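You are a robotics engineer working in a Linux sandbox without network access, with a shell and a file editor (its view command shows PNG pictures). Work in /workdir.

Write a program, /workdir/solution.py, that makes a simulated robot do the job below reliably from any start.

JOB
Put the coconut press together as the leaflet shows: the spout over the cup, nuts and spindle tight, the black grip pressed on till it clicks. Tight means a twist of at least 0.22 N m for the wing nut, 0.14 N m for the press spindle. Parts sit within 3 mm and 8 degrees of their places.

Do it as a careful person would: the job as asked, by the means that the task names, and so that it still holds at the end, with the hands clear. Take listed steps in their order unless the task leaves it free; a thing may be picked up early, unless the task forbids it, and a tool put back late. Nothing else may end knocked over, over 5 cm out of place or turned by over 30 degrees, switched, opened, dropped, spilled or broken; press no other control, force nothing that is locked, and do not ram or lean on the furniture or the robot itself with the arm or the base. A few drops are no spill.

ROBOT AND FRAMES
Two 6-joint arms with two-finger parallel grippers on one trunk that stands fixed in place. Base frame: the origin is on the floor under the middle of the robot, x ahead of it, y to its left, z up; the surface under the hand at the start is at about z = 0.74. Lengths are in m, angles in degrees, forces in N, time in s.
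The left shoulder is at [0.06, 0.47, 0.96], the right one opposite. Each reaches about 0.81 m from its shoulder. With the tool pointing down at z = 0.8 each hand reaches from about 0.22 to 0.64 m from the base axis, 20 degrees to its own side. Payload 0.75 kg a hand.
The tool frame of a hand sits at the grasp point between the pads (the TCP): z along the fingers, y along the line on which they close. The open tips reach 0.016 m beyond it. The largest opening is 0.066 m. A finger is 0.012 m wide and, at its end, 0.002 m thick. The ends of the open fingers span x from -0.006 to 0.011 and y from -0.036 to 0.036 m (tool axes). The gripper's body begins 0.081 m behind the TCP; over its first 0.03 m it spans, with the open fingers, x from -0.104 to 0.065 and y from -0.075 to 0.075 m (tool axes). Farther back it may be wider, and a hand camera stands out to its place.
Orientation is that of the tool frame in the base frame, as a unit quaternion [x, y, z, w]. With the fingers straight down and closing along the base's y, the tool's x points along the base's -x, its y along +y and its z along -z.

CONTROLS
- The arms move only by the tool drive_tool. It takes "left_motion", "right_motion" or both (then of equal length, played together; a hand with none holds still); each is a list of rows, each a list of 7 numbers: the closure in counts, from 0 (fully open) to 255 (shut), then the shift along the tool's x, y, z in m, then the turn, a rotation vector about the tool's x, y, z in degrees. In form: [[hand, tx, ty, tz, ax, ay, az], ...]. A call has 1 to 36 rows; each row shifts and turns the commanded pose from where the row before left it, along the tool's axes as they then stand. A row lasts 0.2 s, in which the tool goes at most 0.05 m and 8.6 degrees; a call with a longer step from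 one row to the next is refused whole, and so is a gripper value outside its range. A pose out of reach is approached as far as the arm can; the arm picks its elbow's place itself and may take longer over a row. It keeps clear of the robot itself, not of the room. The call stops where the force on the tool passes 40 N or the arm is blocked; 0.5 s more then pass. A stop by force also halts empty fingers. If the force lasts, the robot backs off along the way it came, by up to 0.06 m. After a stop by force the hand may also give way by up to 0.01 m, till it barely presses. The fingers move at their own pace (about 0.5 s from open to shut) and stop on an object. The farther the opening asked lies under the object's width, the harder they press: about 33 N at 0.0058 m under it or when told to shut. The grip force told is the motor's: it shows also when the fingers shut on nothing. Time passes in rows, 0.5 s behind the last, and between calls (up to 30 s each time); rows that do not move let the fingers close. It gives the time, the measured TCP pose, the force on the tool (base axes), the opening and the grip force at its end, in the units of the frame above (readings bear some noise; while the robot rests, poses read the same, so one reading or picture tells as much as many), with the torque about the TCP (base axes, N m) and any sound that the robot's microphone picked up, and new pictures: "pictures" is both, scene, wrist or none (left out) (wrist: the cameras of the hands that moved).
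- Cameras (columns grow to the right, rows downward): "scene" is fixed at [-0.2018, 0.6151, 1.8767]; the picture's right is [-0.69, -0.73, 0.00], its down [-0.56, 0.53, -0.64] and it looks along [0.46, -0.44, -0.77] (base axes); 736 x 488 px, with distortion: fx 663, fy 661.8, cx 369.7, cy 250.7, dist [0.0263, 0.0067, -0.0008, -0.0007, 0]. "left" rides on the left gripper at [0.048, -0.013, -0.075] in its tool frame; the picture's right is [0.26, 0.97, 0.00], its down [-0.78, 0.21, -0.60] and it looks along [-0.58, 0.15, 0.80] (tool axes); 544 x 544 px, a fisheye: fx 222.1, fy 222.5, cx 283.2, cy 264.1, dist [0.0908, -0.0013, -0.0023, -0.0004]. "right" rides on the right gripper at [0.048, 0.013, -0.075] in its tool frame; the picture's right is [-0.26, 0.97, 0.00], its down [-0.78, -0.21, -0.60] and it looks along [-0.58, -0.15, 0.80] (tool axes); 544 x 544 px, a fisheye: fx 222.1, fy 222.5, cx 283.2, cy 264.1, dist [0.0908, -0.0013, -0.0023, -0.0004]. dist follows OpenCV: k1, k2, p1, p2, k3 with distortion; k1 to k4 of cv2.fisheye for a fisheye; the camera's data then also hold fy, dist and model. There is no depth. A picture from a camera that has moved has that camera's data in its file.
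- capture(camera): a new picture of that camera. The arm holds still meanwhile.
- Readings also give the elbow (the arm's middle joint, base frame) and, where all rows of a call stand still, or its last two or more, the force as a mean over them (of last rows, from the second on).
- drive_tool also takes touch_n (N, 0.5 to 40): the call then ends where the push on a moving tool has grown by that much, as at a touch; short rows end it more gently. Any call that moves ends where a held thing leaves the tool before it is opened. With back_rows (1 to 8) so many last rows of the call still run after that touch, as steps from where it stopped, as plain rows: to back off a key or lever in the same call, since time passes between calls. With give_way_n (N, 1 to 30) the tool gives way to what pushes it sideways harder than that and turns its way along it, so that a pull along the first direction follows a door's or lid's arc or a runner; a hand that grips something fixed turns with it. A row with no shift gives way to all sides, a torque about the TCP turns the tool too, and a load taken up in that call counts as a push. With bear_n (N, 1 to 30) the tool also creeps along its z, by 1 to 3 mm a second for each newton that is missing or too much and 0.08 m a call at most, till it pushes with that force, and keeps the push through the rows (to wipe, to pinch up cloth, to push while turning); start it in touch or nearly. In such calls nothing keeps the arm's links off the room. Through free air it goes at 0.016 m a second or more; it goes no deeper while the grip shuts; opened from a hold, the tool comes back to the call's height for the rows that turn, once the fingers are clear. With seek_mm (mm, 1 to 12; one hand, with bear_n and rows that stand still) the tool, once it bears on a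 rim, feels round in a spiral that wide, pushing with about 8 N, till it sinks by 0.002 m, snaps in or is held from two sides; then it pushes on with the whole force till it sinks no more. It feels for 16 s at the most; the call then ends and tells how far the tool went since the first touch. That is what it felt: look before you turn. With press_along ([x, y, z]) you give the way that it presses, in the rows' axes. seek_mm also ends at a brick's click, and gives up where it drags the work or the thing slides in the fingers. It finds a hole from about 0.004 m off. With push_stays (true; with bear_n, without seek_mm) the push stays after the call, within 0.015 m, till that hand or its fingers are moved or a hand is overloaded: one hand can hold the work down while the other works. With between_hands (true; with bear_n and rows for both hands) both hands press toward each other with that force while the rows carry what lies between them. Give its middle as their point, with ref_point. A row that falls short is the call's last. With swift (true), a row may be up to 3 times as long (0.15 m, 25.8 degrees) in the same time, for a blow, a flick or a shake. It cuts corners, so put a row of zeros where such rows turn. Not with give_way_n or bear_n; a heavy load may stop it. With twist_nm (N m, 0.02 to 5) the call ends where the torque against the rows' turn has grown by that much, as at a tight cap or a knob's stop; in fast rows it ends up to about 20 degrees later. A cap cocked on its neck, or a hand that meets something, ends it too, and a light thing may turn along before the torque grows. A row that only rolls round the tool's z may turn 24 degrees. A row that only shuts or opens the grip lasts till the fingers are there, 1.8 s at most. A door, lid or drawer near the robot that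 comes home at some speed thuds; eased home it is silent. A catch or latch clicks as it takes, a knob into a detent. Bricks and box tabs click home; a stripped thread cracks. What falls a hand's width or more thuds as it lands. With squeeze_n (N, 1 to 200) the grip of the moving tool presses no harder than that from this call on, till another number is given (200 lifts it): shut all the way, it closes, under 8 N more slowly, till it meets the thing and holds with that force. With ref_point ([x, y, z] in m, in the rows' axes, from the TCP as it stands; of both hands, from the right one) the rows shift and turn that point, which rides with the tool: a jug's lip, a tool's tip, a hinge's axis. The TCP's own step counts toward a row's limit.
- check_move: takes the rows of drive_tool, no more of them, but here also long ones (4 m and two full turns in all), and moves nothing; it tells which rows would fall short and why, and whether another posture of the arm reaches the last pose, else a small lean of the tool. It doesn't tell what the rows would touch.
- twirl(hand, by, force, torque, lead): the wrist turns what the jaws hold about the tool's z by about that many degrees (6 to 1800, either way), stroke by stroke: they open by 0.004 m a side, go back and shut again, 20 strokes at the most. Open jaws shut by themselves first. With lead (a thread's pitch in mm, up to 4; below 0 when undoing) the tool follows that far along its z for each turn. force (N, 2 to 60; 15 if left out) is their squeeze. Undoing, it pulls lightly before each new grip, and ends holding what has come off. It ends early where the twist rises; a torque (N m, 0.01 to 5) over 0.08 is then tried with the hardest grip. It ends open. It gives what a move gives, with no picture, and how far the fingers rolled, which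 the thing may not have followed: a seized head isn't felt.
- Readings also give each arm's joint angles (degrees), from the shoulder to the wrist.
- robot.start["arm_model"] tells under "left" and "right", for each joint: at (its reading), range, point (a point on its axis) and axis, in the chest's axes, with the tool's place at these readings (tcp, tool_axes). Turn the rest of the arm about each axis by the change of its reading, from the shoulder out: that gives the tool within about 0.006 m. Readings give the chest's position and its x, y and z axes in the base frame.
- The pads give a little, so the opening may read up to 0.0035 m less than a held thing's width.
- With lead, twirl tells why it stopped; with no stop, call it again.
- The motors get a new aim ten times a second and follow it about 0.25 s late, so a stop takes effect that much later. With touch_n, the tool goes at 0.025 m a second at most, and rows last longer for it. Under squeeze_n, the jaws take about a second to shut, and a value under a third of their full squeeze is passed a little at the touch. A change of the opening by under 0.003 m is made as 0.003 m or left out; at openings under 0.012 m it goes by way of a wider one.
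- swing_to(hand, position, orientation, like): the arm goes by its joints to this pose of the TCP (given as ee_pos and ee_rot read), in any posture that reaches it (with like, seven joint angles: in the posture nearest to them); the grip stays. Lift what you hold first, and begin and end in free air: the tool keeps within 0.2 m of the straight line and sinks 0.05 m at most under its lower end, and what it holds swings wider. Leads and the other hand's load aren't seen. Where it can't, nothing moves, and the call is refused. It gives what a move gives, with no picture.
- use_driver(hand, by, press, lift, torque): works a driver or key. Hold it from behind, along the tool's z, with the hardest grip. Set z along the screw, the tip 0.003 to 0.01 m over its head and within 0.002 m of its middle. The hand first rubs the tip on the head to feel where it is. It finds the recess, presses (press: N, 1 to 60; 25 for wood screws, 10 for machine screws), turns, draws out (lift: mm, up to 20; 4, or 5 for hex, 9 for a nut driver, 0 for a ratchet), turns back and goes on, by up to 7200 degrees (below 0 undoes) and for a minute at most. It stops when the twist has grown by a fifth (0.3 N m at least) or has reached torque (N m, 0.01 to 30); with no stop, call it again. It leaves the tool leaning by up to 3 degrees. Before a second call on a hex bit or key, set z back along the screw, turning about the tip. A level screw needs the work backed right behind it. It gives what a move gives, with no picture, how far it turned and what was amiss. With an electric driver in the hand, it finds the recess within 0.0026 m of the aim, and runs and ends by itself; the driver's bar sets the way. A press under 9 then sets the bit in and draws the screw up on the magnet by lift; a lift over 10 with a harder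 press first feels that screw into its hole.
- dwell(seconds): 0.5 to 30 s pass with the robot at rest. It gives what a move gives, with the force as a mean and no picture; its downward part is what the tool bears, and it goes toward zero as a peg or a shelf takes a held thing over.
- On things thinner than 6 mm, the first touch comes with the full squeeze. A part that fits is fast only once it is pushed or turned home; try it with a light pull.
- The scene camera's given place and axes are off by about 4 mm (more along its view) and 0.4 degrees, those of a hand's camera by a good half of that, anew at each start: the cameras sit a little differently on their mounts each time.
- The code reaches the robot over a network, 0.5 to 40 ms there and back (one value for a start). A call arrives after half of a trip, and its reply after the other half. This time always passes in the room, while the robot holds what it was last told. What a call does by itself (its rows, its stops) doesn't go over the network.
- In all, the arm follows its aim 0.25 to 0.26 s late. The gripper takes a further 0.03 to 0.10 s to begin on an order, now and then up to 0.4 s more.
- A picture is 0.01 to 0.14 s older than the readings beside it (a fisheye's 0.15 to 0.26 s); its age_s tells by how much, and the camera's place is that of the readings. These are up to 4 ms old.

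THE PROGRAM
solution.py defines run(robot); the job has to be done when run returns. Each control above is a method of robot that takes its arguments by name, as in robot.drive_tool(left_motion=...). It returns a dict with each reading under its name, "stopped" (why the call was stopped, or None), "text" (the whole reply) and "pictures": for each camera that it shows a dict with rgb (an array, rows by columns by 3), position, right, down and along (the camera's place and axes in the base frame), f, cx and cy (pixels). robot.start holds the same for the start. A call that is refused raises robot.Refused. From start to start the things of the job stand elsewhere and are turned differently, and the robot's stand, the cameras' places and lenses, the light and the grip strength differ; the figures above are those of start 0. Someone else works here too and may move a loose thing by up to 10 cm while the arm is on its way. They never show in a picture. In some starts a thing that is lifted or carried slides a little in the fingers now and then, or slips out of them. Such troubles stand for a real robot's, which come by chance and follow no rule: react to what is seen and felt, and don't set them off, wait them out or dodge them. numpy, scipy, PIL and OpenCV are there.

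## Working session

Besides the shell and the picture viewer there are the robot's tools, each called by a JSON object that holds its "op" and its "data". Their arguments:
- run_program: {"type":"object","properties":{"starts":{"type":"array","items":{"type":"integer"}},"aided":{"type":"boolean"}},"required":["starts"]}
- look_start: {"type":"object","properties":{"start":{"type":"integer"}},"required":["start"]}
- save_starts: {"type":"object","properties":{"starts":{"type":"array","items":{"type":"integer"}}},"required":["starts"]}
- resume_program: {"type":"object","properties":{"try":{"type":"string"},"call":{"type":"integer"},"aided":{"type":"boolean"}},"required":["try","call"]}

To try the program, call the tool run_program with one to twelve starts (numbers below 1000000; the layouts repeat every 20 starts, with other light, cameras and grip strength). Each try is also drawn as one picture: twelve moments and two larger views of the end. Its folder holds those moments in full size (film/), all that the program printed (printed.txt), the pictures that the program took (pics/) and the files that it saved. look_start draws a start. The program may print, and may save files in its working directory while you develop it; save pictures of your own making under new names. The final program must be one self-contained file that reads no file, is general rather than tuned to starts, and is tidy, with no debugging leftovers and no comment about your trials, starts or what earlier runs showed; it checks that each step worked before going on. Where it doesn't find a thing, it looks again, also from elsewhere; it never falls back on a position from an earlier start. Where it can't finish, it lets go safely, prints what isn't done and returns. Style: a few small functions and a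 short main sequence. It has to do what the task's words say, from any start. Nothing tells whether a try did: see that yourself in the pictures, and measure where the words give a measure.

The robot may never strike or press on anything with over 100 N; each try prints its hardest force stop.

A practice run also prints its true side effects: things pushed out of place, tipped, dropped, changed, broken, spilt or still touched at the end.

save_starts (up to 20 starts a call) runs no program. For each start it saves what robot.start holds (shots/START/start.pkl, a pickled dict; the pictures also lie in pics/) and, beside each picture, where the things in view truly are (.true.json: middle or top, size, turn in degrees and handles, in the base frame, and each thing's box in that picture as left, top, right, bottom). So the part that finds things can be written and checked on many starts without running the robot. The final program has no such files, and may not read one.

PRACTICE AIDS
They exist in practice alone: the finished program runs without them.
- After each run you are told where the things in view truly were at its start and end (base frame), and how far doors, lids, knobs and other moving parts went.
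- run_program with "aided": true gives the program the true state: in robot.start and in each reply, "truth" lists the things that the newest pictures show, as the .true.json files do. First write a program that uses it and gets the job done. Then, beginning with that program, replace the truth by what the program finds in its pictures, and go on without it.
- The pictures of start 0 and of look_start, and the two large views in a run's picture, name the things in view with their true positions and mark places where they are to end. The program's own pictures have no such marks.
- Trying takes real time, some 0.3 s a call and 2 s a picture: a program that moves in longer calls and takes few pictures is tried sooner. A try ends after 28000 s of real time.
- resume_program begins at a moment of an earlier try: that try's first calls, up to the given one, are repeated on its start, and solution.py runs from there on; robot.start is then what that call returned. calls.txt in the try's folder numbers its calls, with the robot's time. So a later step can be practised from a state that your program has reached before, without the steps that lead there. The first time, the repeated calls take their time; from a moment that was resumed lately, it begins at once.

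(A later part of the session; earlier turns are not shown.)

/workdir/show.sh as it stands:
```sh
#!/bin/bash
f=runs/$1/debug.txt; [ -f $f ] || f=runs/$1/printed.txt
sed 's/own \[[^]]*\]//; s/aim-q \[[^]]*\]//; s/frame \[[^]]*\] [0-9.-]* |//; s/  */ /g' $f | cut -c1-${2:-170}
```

{"op": "resume_program", "data": {"try": "029_start70", "call": 198, "aided": true}}

```text
start 70: the program ran to its end; ended at 579 s after 122 calls; force stops 0; side effects: none; picture: runs/033_start70/film.png
truly, at the start (base frame, m): press frame middle [0.452, 0.031, 0.842], turned 159.0 degrees; milk cup middle [0.34, 0.322, 0.764], turned -101.0 degrees; milk strainer middle [0.371, 0.433, 0.755], turned -101.0 degrees; drip pan middle [0.536, 0.403, 0.757], turned -101.0 degrees; press basket middle [0.54, 0.276, 0.778], turned -101.0 degrees; plunger middle [0.44, 0.299, 0.762], turned -101.0 degrees; post spacer middle [0.494, -0.221, 0.763], turned -89.0 degrees; post spacer middle [0.495, -0.276, 0.763], turned -89.0 degrees; cross bar middle [0.57, -0.306, 0.75], turned -89.0 degrees; thick washer middle [0.424, -0.222, 0.757], turned -89.0 degrees; thick washer middle [0.425, -0.277, 0.757], turned -89.0 degrees; wing nut middle [0.349, -0.228, 0.754], turned -90.0 degrees; wing nut middle [0.35, -0.3, 0.754], turned -89.0 degrees; press spindle middle [0.495, -0.366, 0.776], turned -89.0 degrees; star grip middle [0.401, -0.377, 0.757], turned -89.0 degrees; fittings tray middle [0.46, -0.307, 0.755], turned -89.0 degrees
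truly, at the end (base frame, m): press frame middle [0.349, -0.028, 0.842], turned 154.0 degrees; milk cup middle [0.373, 0.019, 0.773], turned 173.0 degrees; milk strainer middle [0.373, 0.02, 0.792], turned -126.0 degrees; drip pan middle [0.342, -0.044, 0.819], turned 154.0 degrees; press basket middle [0.336, -0.055, 0.85], turned 117.0 degrees; plunger middle [0.336, -0.054, 0.882], turned 23.0 degrees; post spacer middle [0.494, -0.221, 0.763], turned -89.0 degrees; post spacer middle [0.495, -0.276, 0.763], turned -89.0 degrees; cross bar middle [0.57, -0.306, 0.75], turned -89.0 degrees; thick washer middle [0.424, -0.222, 0.757], turned -89.0 degrees; thick washer middle [0.425, -0.277, 0.757], turned -89.0 degrees; wing nut middle [0.349, -0.228, 0.754], turned -90.0 degrees; wing nut middle [0.35, -0.3, 0.754], turned -89.0 degrees; press spindle middle [0.495, -0.366, 0.776], turned -89.0 degrees; star grip middle [0.401, -0.377, 0.757], turned -89.0 degrees; fittings tray middle [0.46, -0.307, 0.755], turned -89.0 degrees
Starting over: the basket is not in the hand as it should be
calls 320 cpu 16
```

```bash
cd /workdir && ./show.sh 033_start70 200 | grep -v "spot plunger\|0\.[34][0-9] [0-9.]* \(True\|False\)$" | sed '/PART plunger/,$d' | head -90
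```

```text
PART basket
 spot basket 1 [550.05 326.5 ] 29 0.69 45.7 True
 spot basket 1 [550.05 326.51] -151 0.69 45.6 True
 spot basket 1 [549.89 326.43] -151 0.69 45.5 True
 spot basket 1 [551.49 326.87] 29 0.65 86.2 True
 spot basket 1 [551.37 327.25] -151 0.60 93.0 True
 grip cost 18.1 lean 45 open 26 [ -1.39 31.82 116.52 -80.44 37.86 -50.82] [-52.3 34.06 84.66 -47.38 31.11 67.38]
 #210 sees basket True 0.64/1.00 moved [-0.97 0.27 -0.03] | err [ 6.4 1.5 11. ] tilt 0.0 true 90
 #212 sees basket True 0.65/0.94 moved [-0.1 -0.34 -0.02] | err [ 6.3 1.2 10.9] tilt 0.0 true 90
#218 shut: tcp [504.59 343.38 785.17] gap 3.5 F [-2. 0.9 2.7] T [-0.16 -0.19 0.06] miss [ 3.19 -0.43 0.29] [0.53 0.25 0.27]
 #220 sees basket False 0.29/0.79 moved [0. 0. 0.] | err [ 21.6 -30.1 56.3] tilt 89.2 true 76
Starting over: the basket is not in the hand as it should be
 #227 drive_tool: stopped in row 10 (left hand): the force on the tool changed by as much as was asked; the commanded pose now lies on the row's line, as far along as the tool got 
 #233 sees frame True 0.66/0.68 moved [-0.07 -0.02 -0.01] | err [ 8. -2.3 0.1] tilt 0.1 true 0
 spot basket 1 [531.52 319.81] 40 0.69 52.5 True
 spot basket 1 [531.52 319.82] -140 0.69 52.4 True
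 spot basket 1 [532.99 320.06] 40 0.69 92.9 True
 spot basket 1 [532.72 320.43] -140 0.63 97.9 True
 grip cost 18.1 lean 45 open 26 [ 0.06 32.61 113.35 -85.17 32.91 124.8 ] [-48.03 51.28 52.97 -42.69 85.32 -76.85]
 #244 sees basket True 0.71/0.87 moved [-0.06 -0.13 -0.15] | err [5.7 1.3 4.9] tilt 0.0 true 90
 #246 sees basket True 0.75/0.70 moved [ 0.15 0.01 -0. ] | err [5.8 1.3 4.8] tilt 0.0 true 90
#253 shut: tcp [539.13 369.27 789.76] gap 3.0 F [-2.1 -0.1 2.2] T [-0.12 -0.03 -0.02] miss [1.6 0.59 0.73] [-0.14 -0.06 0.42]
 #255 sees basket True 0.34/0.69 moved [1.24 2.19 3.8 ] | err [ 27.1 -22.3 43.8] tilt 88.1 true 86
 #259 sees basket True 0.55/0.70 moved [-2.47 -1.03 -3.44] | err [ 5.5 -2. 5.5] tilt 4.6 true 7
 #259 sees frame True 0.61/0.40 moved [-0.14 0.95 -0.29] | err [ 7.7 -1.4 -0.2] tilt 0.1 true 0
 #259 sees drip pan True 0.59/0.48 moved [ 0.13 -0.12 -0.03] | err [ 2.4 -13.2 -0.2] tilt 0.1 true 0
CHECKPOINT basket brought 260 t=484
 #261 sees basket True 0.48/0.67 moved [-1.03 -1.43 -0.25] | err [ 6.4 -2.9 3.2] tilt 2.2 true 3
 #261 sees frame True 0.77/0.27 moved [-0.37 -0.24 0.07] | err [ 7.4 -1.7 -0.1] tilt 0.1 true 0
 #261 sees drip pan False 0.00/0.00 moved [0. 0. 0.] | err [ 2. -13.4 -0.1] tilt 0.1 true 0
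 #263 sees basket True 0.51/0.67 moved [-0.07 -0.54 -0.11] | err [ 8.1 -2.1 0.9] tilt 0.4 true 1
 #263 sees frame True 0.80/0.25 moved [0.2 0.12 0.07] | err [ 7.6 -1.5 -0.1] tilt 0.1 true 0
 #263 sees drip pan False 0.00/0.00 moved [0. 0. 0.] | err [ 2.1 -13.3 -0. ] tilt 0.1 true 0
 hover [-0.09 0.13 20.92] tilt 0.4
 sink [-0.09 0.13 20.92] [ 3.7 -4.6 -2.1]
 sink [ 0.38 -0.43 21.1 ] [-2.8 4.4 -2.4]
 sink [ 1.23 -0.61 17.54] [-2.4 3.1 -3. ]
 sink [-0.95 0.51 15.1 ] [ 0.1 0. -2.2]
 sink [-0.68 0.23 11.86] [-4. 4. -2.9]
 #268 sees basket True 0.53/0.67 moved [-0.05 -0.19 -0.02] | err [ 7.4 -1.3 -0.2] tilt 0.4 true 0
 #268 sees frame True 0.77/0.26 moved [-0.17 0.01 -0.16] | err [ 7.4 -1.5 -0.2] tilt 0.1 true 0
 #268 sees drip pan False 0.00/0.00 moved [0. 0. 0.] | err [ 2. -13.3 -0.2] tilt 0.1 true 0
 down to 11.0: [-0.57 -0.04 12.02] tilt 0.4 ('TRUE', [0.336, -0.056, 0.862], 117.0, 0, [0.827, 0.897])
 sink [-1.02 0.49 6.13] [ 0.1 0. -1. ]
 sink [-0.18 0.08 1.9 ] [-4.1 4.3 -1.2]
 sink [ 0.17 -0.05 0.87] [-2.2 3. 0.4]
 #272 sees basket True 0.55/0.67 moved [-0.1 -0.22 -0.11] | err [ 7.1 -1.5 0.6] tilt 0.3 true 0
 #272 sees frame True 0.78/0.28 moved [-0.01 0.15 0.04] | err [ 7.4 -1.4 -0.2] tilt 0.1 true 0
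 #272 sees drip pan False 0.00/0.00 moved [0. 0. 0.] | err [ 2. -13.1 -0.2] tilt 0.1 true 0
 down to 0.0: [ 0.11 -0.42 0.72] tilt 0.3 ('TRUE', [0.337, -0.056, 0.851], 117.0, 0, [0.815, 0.886])
 #275 sees frame True 0.66/0.37 moved [ 0.08 -0.07 -0.08] | err [ 7.5 -1.5 -0.3] tilt 0.1 true 0
 #275 sees basket True 0.50/0.63 moved [ 0.33 -0.53 0.74] | err [ 7.4 -1.8 0.5] tilt 0.1 true 0
 left at [ 0.32 -0.52 0.73] tilt 0.1 ('TRUE', [0.337, -0.056, 0.85], 117.0, 0, [0.815, 0.885])
CHECKPOINT basket 276 t=507
```

```bash
cd /workdir && ls p && wc -l p/[a-z]_*.py p/zz_debug.py && cat build.py
```

```text
a_geometry.py
b_vision.py
c_shapes.py
d_world.py
e_plan.py
f_bench.py
g_frame.py
h_place.py
i_screw.py
x1.py
x10.py
x11.py
x12.py
x13.py
x14.py
x15.py
x2.py
x3.py
x4.py
x5.py
x6.py
x7.py
x8.py
x9.py
y_main.py
zz_debug.py
  123 p/a_geometry.py
  323 p/b_vision.py
  137 p/c_shapes.py
  313 p/d_world.py
  115 p/e_plan.py
  160 p/f_bench.py
  137 p/g_frame.py
  242 p/h_place.py
   85 p/i_screw.py
   60 p/y_main.py
  152 p/zz_debug.py
 1847 total
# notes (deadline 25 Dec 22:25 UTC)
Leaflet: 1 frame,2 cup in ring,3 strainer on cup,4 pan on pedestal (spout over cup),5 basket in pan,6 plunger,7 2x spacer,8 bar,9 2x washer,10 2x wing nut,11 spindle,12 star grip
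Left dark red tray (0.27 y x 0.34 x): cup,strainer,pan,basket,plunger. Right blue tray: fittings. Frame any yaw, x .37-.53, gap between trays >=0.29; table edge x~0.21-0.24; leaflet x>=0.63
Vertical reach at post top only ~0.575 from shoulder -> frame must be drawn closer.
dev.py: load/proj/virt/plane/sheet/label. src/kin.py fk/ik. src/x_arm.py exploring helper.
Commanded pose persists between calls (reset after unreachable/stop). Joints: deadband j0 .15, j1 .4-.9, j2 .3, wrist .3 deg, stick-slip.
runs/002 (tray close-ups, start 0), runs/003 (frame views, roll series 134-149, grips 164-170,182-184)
src/vis.py: View, Shape (edges+occluders), Fit (edge fit). src/models.py: finger_outline (mount calibration; tip x -1.1..8.8, z 16.4, inner face slopes 5.7deg), finger_bulk. dev.bundle() refines shape params. dev.pairs(run) maps pics->log entries; dev.mount_of.
Frame (own axes, x along .2): plate h 8, pedestal r28 top z71 at y=+30, posts x=+-75.7 y=30 (foot r11.6 z14, lower r7 to z134, upper r4 to 204), ring y=-54 r 26..28 z~14. Reading error smooth (joint offsets ~2deg wrist), repeatable .4mm.
"""python3 build.py [p/xN.py] [debug] [ck=runs/../ck_N.pkl]  ->  solution.py"""
import sys,re,glob,base64,zlib
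files=sorted(f for f in glob.glob('/workdir/p/[a-y]_*.py'))
main=[a for a in sys.argv[1:] if a.endswith('.py') and '=' not in a]
if main: files=[f for f in files if not f.endswith('_main.py')]+main
s=''.join(re.sub(r'^from [a-z]_\w+ import \*\n','',open(f).read(),flags=re.M) for f in files).rstrip()+'\n'
ck=[a[3:] for a in sys.argv[1:] if a.startswith('ck=')]
if 'debug' in sys.argv or ck:
    s=s.replace('bench = Bench(robot)','bench = setup(robot)')
    s+='\n\nRESUME = %r\n'%(base64.b64encode(zlib.compress(open(ck[0],'rb').read())).decode() if ck else None)+open('/workdir/p/zz_debug.py').read()
else:
    s=re.sub(r'^.*# debug\n','',s,flags=re.M)
out=[a[4:] for a in sys.argv[1:] if a.startswith('out=')]
open(out[0] if out else '/workdir/solution.py','w').write(s); print(len(s.splitlines()),'lines')
```

```bash
cd /workdir && cat p/a_geometry.py p/b_vision.py
```

```text
"""Assembles the coconut press with two arms, guided by the hand cameras.

Every thing is a small edge model that is fitted to the pictures. One Kalman filter holds the things' poses
together with the errors of the arms' readings, so that each picture also calibrates the arm that took it.
"""
import cv2
import numpy as np
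from scipy.linalg import block_diag
from scipy.ndimage import maximum_filter
from scipy.signal import fftconvolve
from scipy.spatial import ConvexHull
from scipy.spatial.transform import Rotation

X, Y, Z = np.eye(3)
MM, DEG = 0.001, np.pi / 180
TABLE = 0.74
inv, norm = np.linalg.inv, np.linalg.norm


class Trouble(Exception):
    """A step has not worked."""


# ---------------------------------------------------------------- poses

def turn(vector):
    return cv2.Rodrigues(np.asarray(vector, float))[0]


def pose(place=(0, 0, 0), axes=None):
    T = np.eye(4)
    T[:3, 3] = place
    if axes is not None:
        T[:3, :3] = axes
    return T


def flat(x=0.0, y=0.0, z=0.0, yaw=0.0):
    return pose((x, y, z), turn(Z * yaw))


def turns(step, whole=2 * np.pi):
    """Turns about the upright; a step of 0 stands for a round thing."""
    return [flat(yaw=yaw) for yaw in np.arange(0, max(whole - 1e-6, 1e-6), step or 15 * DEG)]


def raised(T, height):
    return pose(Z * height) @ T


def backed(T, distance):
    return T @ pose(-Z * distance)


def apply(T, points):
    return np.asarray(points, float) @ T[:3, :3].T + T[:3, 3]


def nudge(T, d):
    """T shifted and turned by the six numbers d, in its own axes."""
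    return T @ pose(d[:3], turn(d[3:]))


def between(A, B):
    """The six numbers by which A has to be nudged to give B."""
    D = inv(A) @ B
    return np.r_[D[:3, 3], Rotation.from_matrix(D[:3, :3]).as_rotvec()]


def yaw_of(T):
    return np.arctan2(T[1, 0] - T[0, 1], T[0, 0] + T[1, 1])


def tilt_of(T):
    return np.arccos(min(1.0, abs(T[2, 2])))


def wrapped(angle, period=2 * np.pi):
    return (angle + period / 2) % period - period / 2


def unit(v):
    return v / (norm(v, axis=-1, keepdims=True) + 1e-12)


def spread(mm, deg):
    return np.r_[np.ones(3) * mm * MM, np.ones(3) * deg * DEG]


def pointing(place, yaw=0.0, lean=0.0):
    """A tool pose: fingers down, the camera facing along yaw, the tips leaning that way by lean."""
    return pose(place, turn(Z * yaw) @ turn(Y * (np.pi - lean)))


# ---------------------------------------------------------------- the arms' links

UPPER, FORE, HAND, BEND = 0.30594, 0.3, 0.1997, np.arctan2(0.06, 0.3)
LOWEST, HIGHEST = np.radians([[-170, -100, 24, -170, 8, -170], [170, 66, 174, 170, 122, 170]])


def tool_at(shoulder, q):
    base = turn(Z * q[0])
    forearm = base @ turn(Y * (q[1] + q[2]))
    axes = forearm @ turn(Z * q[3]) @ turn(Y * q[4]) @ turn(Z * q[5])
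    return pose(shoulder + base @ turn(Y * (q[1] + BEND))[:, 2] * UPPER + forearm[:, 2] * FORE + axes[:, 2] * HAND, axes)


def point_slope(q, point):
    """How a point that rides with the tool moves with each joint."""
    return np.array([apply(tool_at(0, q + d) - tool_at(0, q), point) for d in 1e-6 * np.eye(6)]).T / 1e-6


def joints_for(shoulder, T):
    """The joint angles for a tool pose; the elbow comes out straight where the pose is too far."""
    wrist = T[:3, 3] - T[:3, 2] * HAND - shoulder
    bend = np.arccos(min(1.0, (wrist @ wrist - UPPER ** 2 - FORE ** 2) / (2 * UPPER * FORE)))
    waist = np.arctan2(wrist[1], wrist[0])
    upper = np.arctan2(norm(wrist[:2]), wrist[2]) - np.arctan2(FORE * np.sin(bend), UPPER + FORE * np.cos(bend))
    M = (turn(Z * waist) @ turn(Y * (upper + bend))).T @ T[:3, :3]
    return np.array([waist, upper - BEND, bend + BEND, np.arctan2(M[1, 2], M[0, 2]),
                     np.arccos(np.clip(M[2, 2], -1, 1)), np.arctan2(M[2, 1], -M[2, 0])])


from a_geometry import *
# ---------------------------------------------------------------- pictures and edge models

class View:
    """One fisheye picture: its lens and its colour layers."""

    def __init__(self, pic):
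        self.pic = pic
        rgb = pic["rgb"].astype(np.float32)
        lum = rgb.mean(2)
        grey = (np.ptp(rgb, axis=2) < 0.3 * lum) & (lum > 70) & (rgb.max(2) < 245)
        white = np.median(rgb[grey] / lum[grey, None], 0) if grey.sum() > 500 else np.ones(3)
        self.rgb = rgb = (rgb / white).astype(np.float32)
        layers = np.dstack([rgb.mean(2), rgb[..., 0] - rgb[..., 1], rgb[..., 2] - rgb[..., 1]])
        self.layers = cv2.GaussianBlur(layers, (0, 0), 0.6)

    def pixels(self, Q):
        """Where points given in the camera's axes show."""
        pic, k = self.pic, self.pic["dist"]
        r = np.hypot(Q[..., 0], Q[..., 1]) + 1e-12
        a = np.arctan2(r, Q[..., 2])
        s = a * np.polyval([k[3], k[2], k[1], k[0], 1], a * a) / r
        return np.stack([pic["f"] * Q[..., 0] * s + pic["cx"], pic["fy"] * Q[..., 1] * s + pic["cy"]], -1)

    def inside(self, uv, margin=4):
        h, w = self.rgb.shape[:2]
        u, v = uv[..., 0], uv[..., 1]
        return ((np.hypot(u - self.pic["cx"], v - self.pic["cy"]) < 272 - margin)
                & (u > margin) & (v > margin) & (u < w - margin) & (v < min(h, 440) - margin))

    def at(self, image, uv):
        shape = uv.shape[:-1]
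        flat_uv = uv.reshape(-1, 2).astype(np.float32)
        count = len(flat_uv)
        grid = np.resize(flat_uv, (count // 1000 + 1, 1000, 2))
        out = cv2.remap(image, grid, None, cv2.INTER_CUBIC, borderMode=cv2.BORDER_REPLICATE)
        return out.reshape((-1,) + image.shape[2:])[:count].reshape(shape + image.shape[2:])


# An edge's kind says what is greater on its inner side than on its outer side.
LIGHT, DARK, RED, UNRED, BLUE, UNBLUE, ANY = range(7)


class Shape:
    """A rigid thing as edges to look for and solids that hide what lies behind them."""

    stance = np.eye(4)

    def __init__(self, step=0.003):
        self.step, self.fixed, self.walls, self.tubes, self.bands, self.hulls, self.creases = step, [], [], [], [], [], []

    def line(self, a, b, kind, weight=1.0, facing=None):
        """A straight edge; seen from above, its inner side is on the left of the way from a to b."""
        a, b = np.array(a, float), np.array(b, float)
        n = max(2, int(norm(b - a) / self.step))
        P = a + np.outer((np.arange(n) + 0.5) / n, b - a)
        self._add(P, np.tile(unit(b - a), (n, 1)), kind, weight, facing)
        return self

    def circle(self, r, z, kind, weight=1.0, at=(0, 0), facing=None):
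        n = max(16, int(2 * np.pi * r / self.step))
        a = (np.arange(n) + 0.5) * 2 * np.pi / n
        out = np.c_[np.cos(a), np.sin(a), 0 * a]
        self._add(out * r + [at[0], at[1], z], np.cross(Z, out), kind, weight, facing)
        return self

    def _add(self, P, T, kind, weight, facing):
        self.fixed.append((P, T, kind, weight, facing))

    def wall(self, r0, z0, r1, z1, kind, weight=1.0, at=(0, 0)):
        """The two outlines of an upright round wall."""
        self.walls.append((np.array([at[0], at[1], 0.0]), r0, z0, r1, z1, kind, weight))
        return self

    def lathe(self, profile, at=(0, 0)):
        self.bands += [(at[0], at[1], *a, *b) for a, b in zip(profile, profile[1:])]
        return self

    def box(self, low, high):
        return self.hull([(x, y, z) for x in (low[0], high[0]) for y in (low[1], high[1]) for z in (low[2], high[2])])

    def hull(self, corners, kind=None, pairs=()):
        """A convex solid; the edges between the given pairs of corners count where they are its outline."""
        corners = np.array(corners, float)
        self.hulls.append(ConvexHull(corners).equations)
        for i, j in pairs:
            n = max(2, int(norm(corners[j] - corners[i]) / self.step))
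            P = corners[i] + np.outer((np.arange(n) + 0.5) / n, corners[j] - corners[i])
            self.creases.append((P, corners, kind))
        return self

    def edges(self, eye):
        """Points, tangents, kinds and weights of the edges, for a camera at eye."""
        out = []
        for P, T, kind, weight, facing in self.fixed:
            keep = np.ones(len(P), bool)
            if facing is not None:
                keep = np.sum(unit(eye - P) * np.cross(T, Z), 1) * facing > (0.05 if facing > 0 else -0.05)
            out.append((P[keep], T[keep], kind, weight))
        for P, corners, kind in self.creases:
            way = unit(P[-1] - P[0])
            side = (corners - P[0]) @ unit(np.cross(way, eye - P[0]))
            if side.max() < 1e-4 or side.min() > -1e-4:
                out.append((P, np.tile(way * -np.sign(side.sum()), (len(P), 1)), kind, 1))
        for P, T, r, kind, weight in self.tubes:
            out.append((P + r * unit(np.cross(T, eye - P)), T, kind, weight))
        for c, r0, z0, r1, z1, kind, weight in self.walls:
            e, slope = eye - c, (r1 - r0) / (z1 - z0)
            cos = (r0 + slope * (e[2] - z0)) / (np.hypot(e[0], e[1]) + 1e-9)
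            if abs(cos) > 0.8:
                continue
            n = max(2, int((z1 - z0) / self.step))
            for side in (1, -1):
                a = np.arctan2(e[1], e[0]) + side * np.arccos(cos)
                way = np.array([np.cos(a), np.sin(a), 0])
                low, high = c + way * r0 + Z * z0, c + way * r1 + Z * z1
                P = low + np.outer((np.arange(n) + 0.5) / n, high - low)
                out.append((P, np.tile(side * unit(high - low), (n, 1)), kind, weight))
        return (np.vstack([o[0] for o in out]), np.vstack([o[1] for o in out]),
                np.concatenate([np.full(len(o[0]), o[2]) for o in out]),
                np.concatenate([np.full(len(o[0]), float(o[3])) for o in out]))

    def skin(self, step=0.01):
        """Points spread over the round solids and along the fixed edges."""
        points = [P[::int(step / self.step)] for P, *_ in self.fixed]
        for x, y, r0, z0, r1, z1 in self.bands:
            for r, z in np.linspace((r0, z0), (r1, z1), int(np.hypot(r1 - r0, z1 - z0) / step) + 2):
                a = np.linspace(0, 2 * np.pi, int(2 * np.pi * r / step) + 4)[1:]
                points.append(np.c_[x + r * np.cos(a), y + r * np.sin(a), z + 0 * a])
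        return np.vstack(points)

    def hides(self, eye, P, slack=0.002):
        """Which of the points P are hidden from eye by this thing."""
        D = P - eye
        last = 1 - slack / norm(D, axis=1)
        hidden = np.zeros(len(P), bool)
        with np.errstate(divide="ignore", invalid="ignore"):
            for faces in self.hulls:
                rate = D @ faces[:, :3].T
                t = -(faces[:, :3] @ eye + faces[:, 3] + 5e-5) / rate
                enter, leave = np.where(rate < 0, t, -np.inf).max(1), np.where(rate >= 0, t, np.inf).min(1)
                hidden |= (enter < leave) & (enter < last) & (leave > 0)
            for x, y, r0, z0, r1, z1 in self.bands:
                e = eye - [x, y, 0]
                if z0 == z1:
                    t = (z0 - e[2]) / D[:, 2]
                    r = np.hypot(e[0] + t * D[:, 0], e[1] + t * D[:, 1])
                    hidden |= (t > 0) & (t < last) & (r >= min(r0, r1)) & (r < max(r0, r1) - 1e-5)
                    continue
                slope = (r1 - r0) / (z1 - z0)
                r = r0 - 2e-5 + slope * (e[2] - z0)
                a = D[:, 0] ** 2 + D[:, 1] ** 2 - (slope * D[:, 2]) ** 2
                b = D[:, :2] @ e[:2] - r * slope * D[:, 2]
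                root = np.sqrt(b * b - a * (e[:2] @ e[:2] - r * r))
                for t in ((-b - root) / a, (-b + root) / a):
                    z = e[2] + t * D[:, 2]
                    hidden |= (t > 0) & (t < last) & (z > min(z0, z1)) & (z < max(z0, z1))
        return hidden


class Tipped:
    """The shape of a round thing with this profile (mm) that lies on its side; stance is its pose then."""

    step = 0.002

    def __init__(self, profile, kind):
        profile = MM * np.array(profile)
        self.upright = Shape(self.step).lathe([(0, 0), *profile, (0, profile[-1, 1])]).circle(*profile[0], ANY)
        for low, high in zip(profile, profile[1:]):
            self.upright.circle(*high, ANY)
            if high[1] > low[1]:
                self.upright.wall(*low, *high, kind)
        radius, height = profile.max(0)
        self.stance = pose((0, height / 2, radius), turn(X * np.pi / 2))

    def edges(self, eye):
        P, tangent, kind, weight = self.upright.edges(apply(inv(self.stance), eye))
        return apply(self.stance, P), tangent @ self.stance[:3, :3].T, kind, weight

    def hides(self, eye, P):
        return self.upright.hides(apply(inv(self.stance), eye), apply(inv(self.stance), P))

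    def skin(self):
        return apply(self.stance, self.upright.skin())


def visible_edges(view, shape, T, others=()):
    """The edges of a thing at T (camera's axes) that show beside the other things, and what share of it they are."""
    eye = inv(T)[:3, 3]
    P, tangent, kind, weight = shape.edges(eye)
    Q, facing = apply(T, P), ~shape.hides(eye, P)
    keep = facing & view.inside(view.pixels(Q))
    for other, place in others:
        back = inv(place)
        keep &= ~other.hides(back[:3, 3], apply(back, Q))
    return P[keep], tangent[keep], kind[keep], weight[keep], keep.sum() / max(1, facing.sum())


def edge_lines(view, T, P, tangent):
    """Pixels, outward normals and lengths in pixels for each metre of edge points."""
    uv = view.pixels(apply(T, P))
    way = (view.pixels(apply(T, P + 1e-5 * tangent)) - uv) / 1e-5
    length = norm(way, axis=-1)
    return uv, np.stack([-way[..., 1], way[..., 0]], -1) / length[..., None], length


def contrast(view, uv, normal, kind):
    """How strongly the picture shows an edge of this kind at uv, relative to the light there."""
    a, b = view.at(view.layers, uv - 0.6 * normal), view.at(view.layers, uv + 0.6 * normal)
    d = a - b
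    choices = [d[..., 0], -d[..., 0], d[..., 1], -d[..., 1], d[..., 2], -d[..., 2],
               np.sqrt(d[..., 0] ** 2 + 0.3 * d[..., 1] ** 2 + 0.3 * d[..., 2] ** 2)]
    return np.choose(np.broadcast_to(kind, d.shape[:-1]), choices), (a[..., 0] + b[..., 0]) / 2


def edge_candidates(view, uv, normal, kind, reach):
    """For each edge point the offsets along its normal at which the picture has such an edge, and their worth."""
    offsets = np.arange(-reach - 1, reach + 1.01, 0.5)
    along = np.c_[normal[:, 1], -normal[:, 0]]
    grid = uv[:, None, None] + offsets[:, None, None] * normal[:, None, None] + np.array([-1, 0, 1])[:, None] * along[:, None, None]
    c, lum = contrast(view, grid, normal[:, None, None], kind[:, None, None])
    c, lum = c.mean(2), lum.mean(2)
    left, mid, right = c[:, :-2], c[:, 1:-1], c[:, 2:]
    peak = (mid > left) & (mid >= right) & (mid > 1.5)
    strength = np.where(peak, mid / (lum[:, 1:-1] + 40), 0)
    place = offsets[1:-1] + 0.25 * (left - right) / np.minimum(left - 2 * mid + right, -1e-6)
    best = np.argsort(-strength, 1)[:, :max(2, int(reach / 2.5))]
    strength = np.take_along_axis(strength, best, 1)
    return np.where(strength > 0, np.take_along_axis(place, best, 1), 1e3), strength ** 2 / (strength ** 2 + 0.05 ** 2)


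class Fit:
    """The pose of a thing in the camera's axes, fitted to its edges near a guess."""

    def __init__(self, view, shape, guess, cov, others=(), riders=(), start=None):
        root = np.linalg.cholesky(cov)
        self.T, self.cov, self.score, self.shown, self.support = guess if start is None else start, cov, 0.0, 0.0, 0.0
        for stage in range(0 if start is None else 1, 3):
            blockers = list(others) + [(s, self.T @ place) for s, place in riders]
            P, tangent, kind, weight, shown = visible_edges(view, shape, self.T, blockers)
            if len(P) < 8:
                return
            uv, normal, length = edge_lines(view, self.T, P, tangent)
            weight = weight * np.minimum(1, length * shape.step / 3)
            J = np.stack([np.sum((view.pixels(apply(nudge(self.T, d), P)) - uv) * normal, 1) / 1e-5
                          for d in 1e-5 * np.eye(6)], 1)
            A = J @ root
            now = np.linalg.solve(root, between(guess, self.T))
            wide = np.clip(2.5 * np.percentile(norm(A, axis=1), 80), 3, 45)
            span = wide if stage == 0 else min(wide, 7 - 2 * stage)
            offset, worth = edge_candidates(view, uv, normal, kind, np.ceil(span))
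            starts = self._starts(A, offset, worth, weight) if stage == 0 else np.zeros((1, 6))
            widths = [w for w in (8, 5, 3, 2, 1.5, 1, 0.8, 0.7, 0.7) if w <= max(1, span / 3)]
            step, match, hold = self._settle(A, offset, worth, weight, now, starts, widths)
            self.T = nudge(self.T, root @ step)
        self.score, self.shown, self.support = np.sum(weight * match) / weight.sum(), shown, np.sum(weight * (match - 0.12))
        self.cov = root @ inv(np.eye(6) + A.T @ (hold[:, None] * A)) @ root.T

    def merit(self):
        """The score, lowered where only a part of the thing shows."""
        return self.score - 0.5 * (1 - self.shown) ** 2

    @staticmethod
    def _starts(A, offset, worth, weight):
        """The most promising of many poses spread as widely as the guess is unsure."""
        tries = np.random.default_rng(0).normal(size=(3000, 6))
        tries[0] = 0
        some = slice(None, None, len(A) // 150 + 1)
        width = np.clip(0.3 * np.median(norm(A, axis=1)), 0.8, 4)
        miss = (offset[some] - (tries @ A[some].T)[..., None]).astype(np.float32)
        score = (worth[some] * np.exp(-0.5 * (miss / width) ** 2)).max(2) @ weight[some]
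        return tries[np.argsort(-score)[:24]]

    @staticmethod
    def _settle(A, offset, worth, weight, now, steps, widths):
        trust = weight * min(1.0, 60 / weight.sum()) / 0.5 ** 2
        for width in widths:
            miss = offset - (steps @ A.T)[..., None]
            pull = worth / (1 + (miss / (1.5 * width)) ** 2) ** 2
            pick = pull.argmax(2)[..., None]
            match = np.take_along_axis(pull, pick, 2)[..., 0]
            aim = np.take_along_axis(np.broadcast_to(offset, miss.shape), pick, 2)[..., 0]
            hold = match * trust / max(1, width) ** 2
            H = np.einsum("kn,ni,nj->kij", hold, A, A, optimize=True) + np.eye(6)
            steps = np.linalg.solve(H, ((hold * aim) @ A - now)[..., None])[..., 0]
        best = np.argmax(match @ trust * 0.25 - 0.5 * np.sum((now + steps) ** 2, 1))
        return steps[best], match[best], hold[best]


def table_grid(xs, ys, z):
    return np.stack(np.meshgrid(xs, ys, [z], indexing="ij"), -1)[:, :, 0]


def likely_places(view, camera, shape, foot, region, yaws, cell):
    """Scores and poses, the best first, at which the picture shows the upper edges of a shape standing at foot."""
    P, tangent, kind, weight = shape.edges(Z)
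    shown = ~shape.hides(Z, P) & (abs(tangent[:, 2]) < 0.5)
    P, kind, weight = P[shown], kind[shown], weight[shown] / weight[shown].sum()
    spots, inward, levels = P @ [1, 1j, 0] / cell, tangent[shown] @ [1j, -1, 0], np.round(P[:, 2] / (3 * cell))
    rim = int(abs(spots).max()) + 2
    xs, ys = (np.arange(low - rim * cell, high + rim * cell, cell) for low, high in region)
    grid = table_grid(xs, ys, foot)
    score = np.zeros((len(yaws), len(xs) - 2 * rim, len(ys) - 2 * rim))
    for level, sort in set(zip(levels, kind)):
        here = (levels == level) & (kind == sort)
        uv = view.pixels(apply(inv(camera), grid + Z * P[here, 2].mean()))
        image = cv2.GaussianBlur(view.at(view.layers, uv), (0, 0), 0.7)
        dx, dy = np.gradient(image, axis=(0, 1))
        slope = (dx + 1j * dy) / (image[..., :1] + 40) * view.inside(uv)[..., None]
        if sort == ANY:
            power, field = 2, (slope ** 2).sum(2) / ((abs(slope) ** 2).sum(2) + 0.03 ** 2)
        else:
            power, field = 1, (-1) ** sort * slope[..., sort // 2] / np.hypot(abs(slope[..., sort // 2]), 0.03)
        for layer, spin in zip(score, np.exp(1j * np.array(yaws))):
            at, kernel = np.round(spots[here] * spin), np.zeros((2 * rim + 1,) * 2, complex)
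            index = rim - at.real.astype(int), rim - at.imag.astype(int)
            np.add.at(kernel, index, weight[here] * np.conj(inward[here] * spin) ** power)
            layer += fftconvolve(field, kernel, "valid").real
    peaks = np.argwhere(score == maximum_filter(score, (5, 7, 7), mode=("wrap", "nearest", "nearest")))
    peaks = peaks[np.argsort(-score[tuple(peaks.T)])]
    return [(score[k, i, j], flat(xs[i + rim], ys[j + rim], foot, yaws[k])) for k, i, j in peaks[:20]]
```

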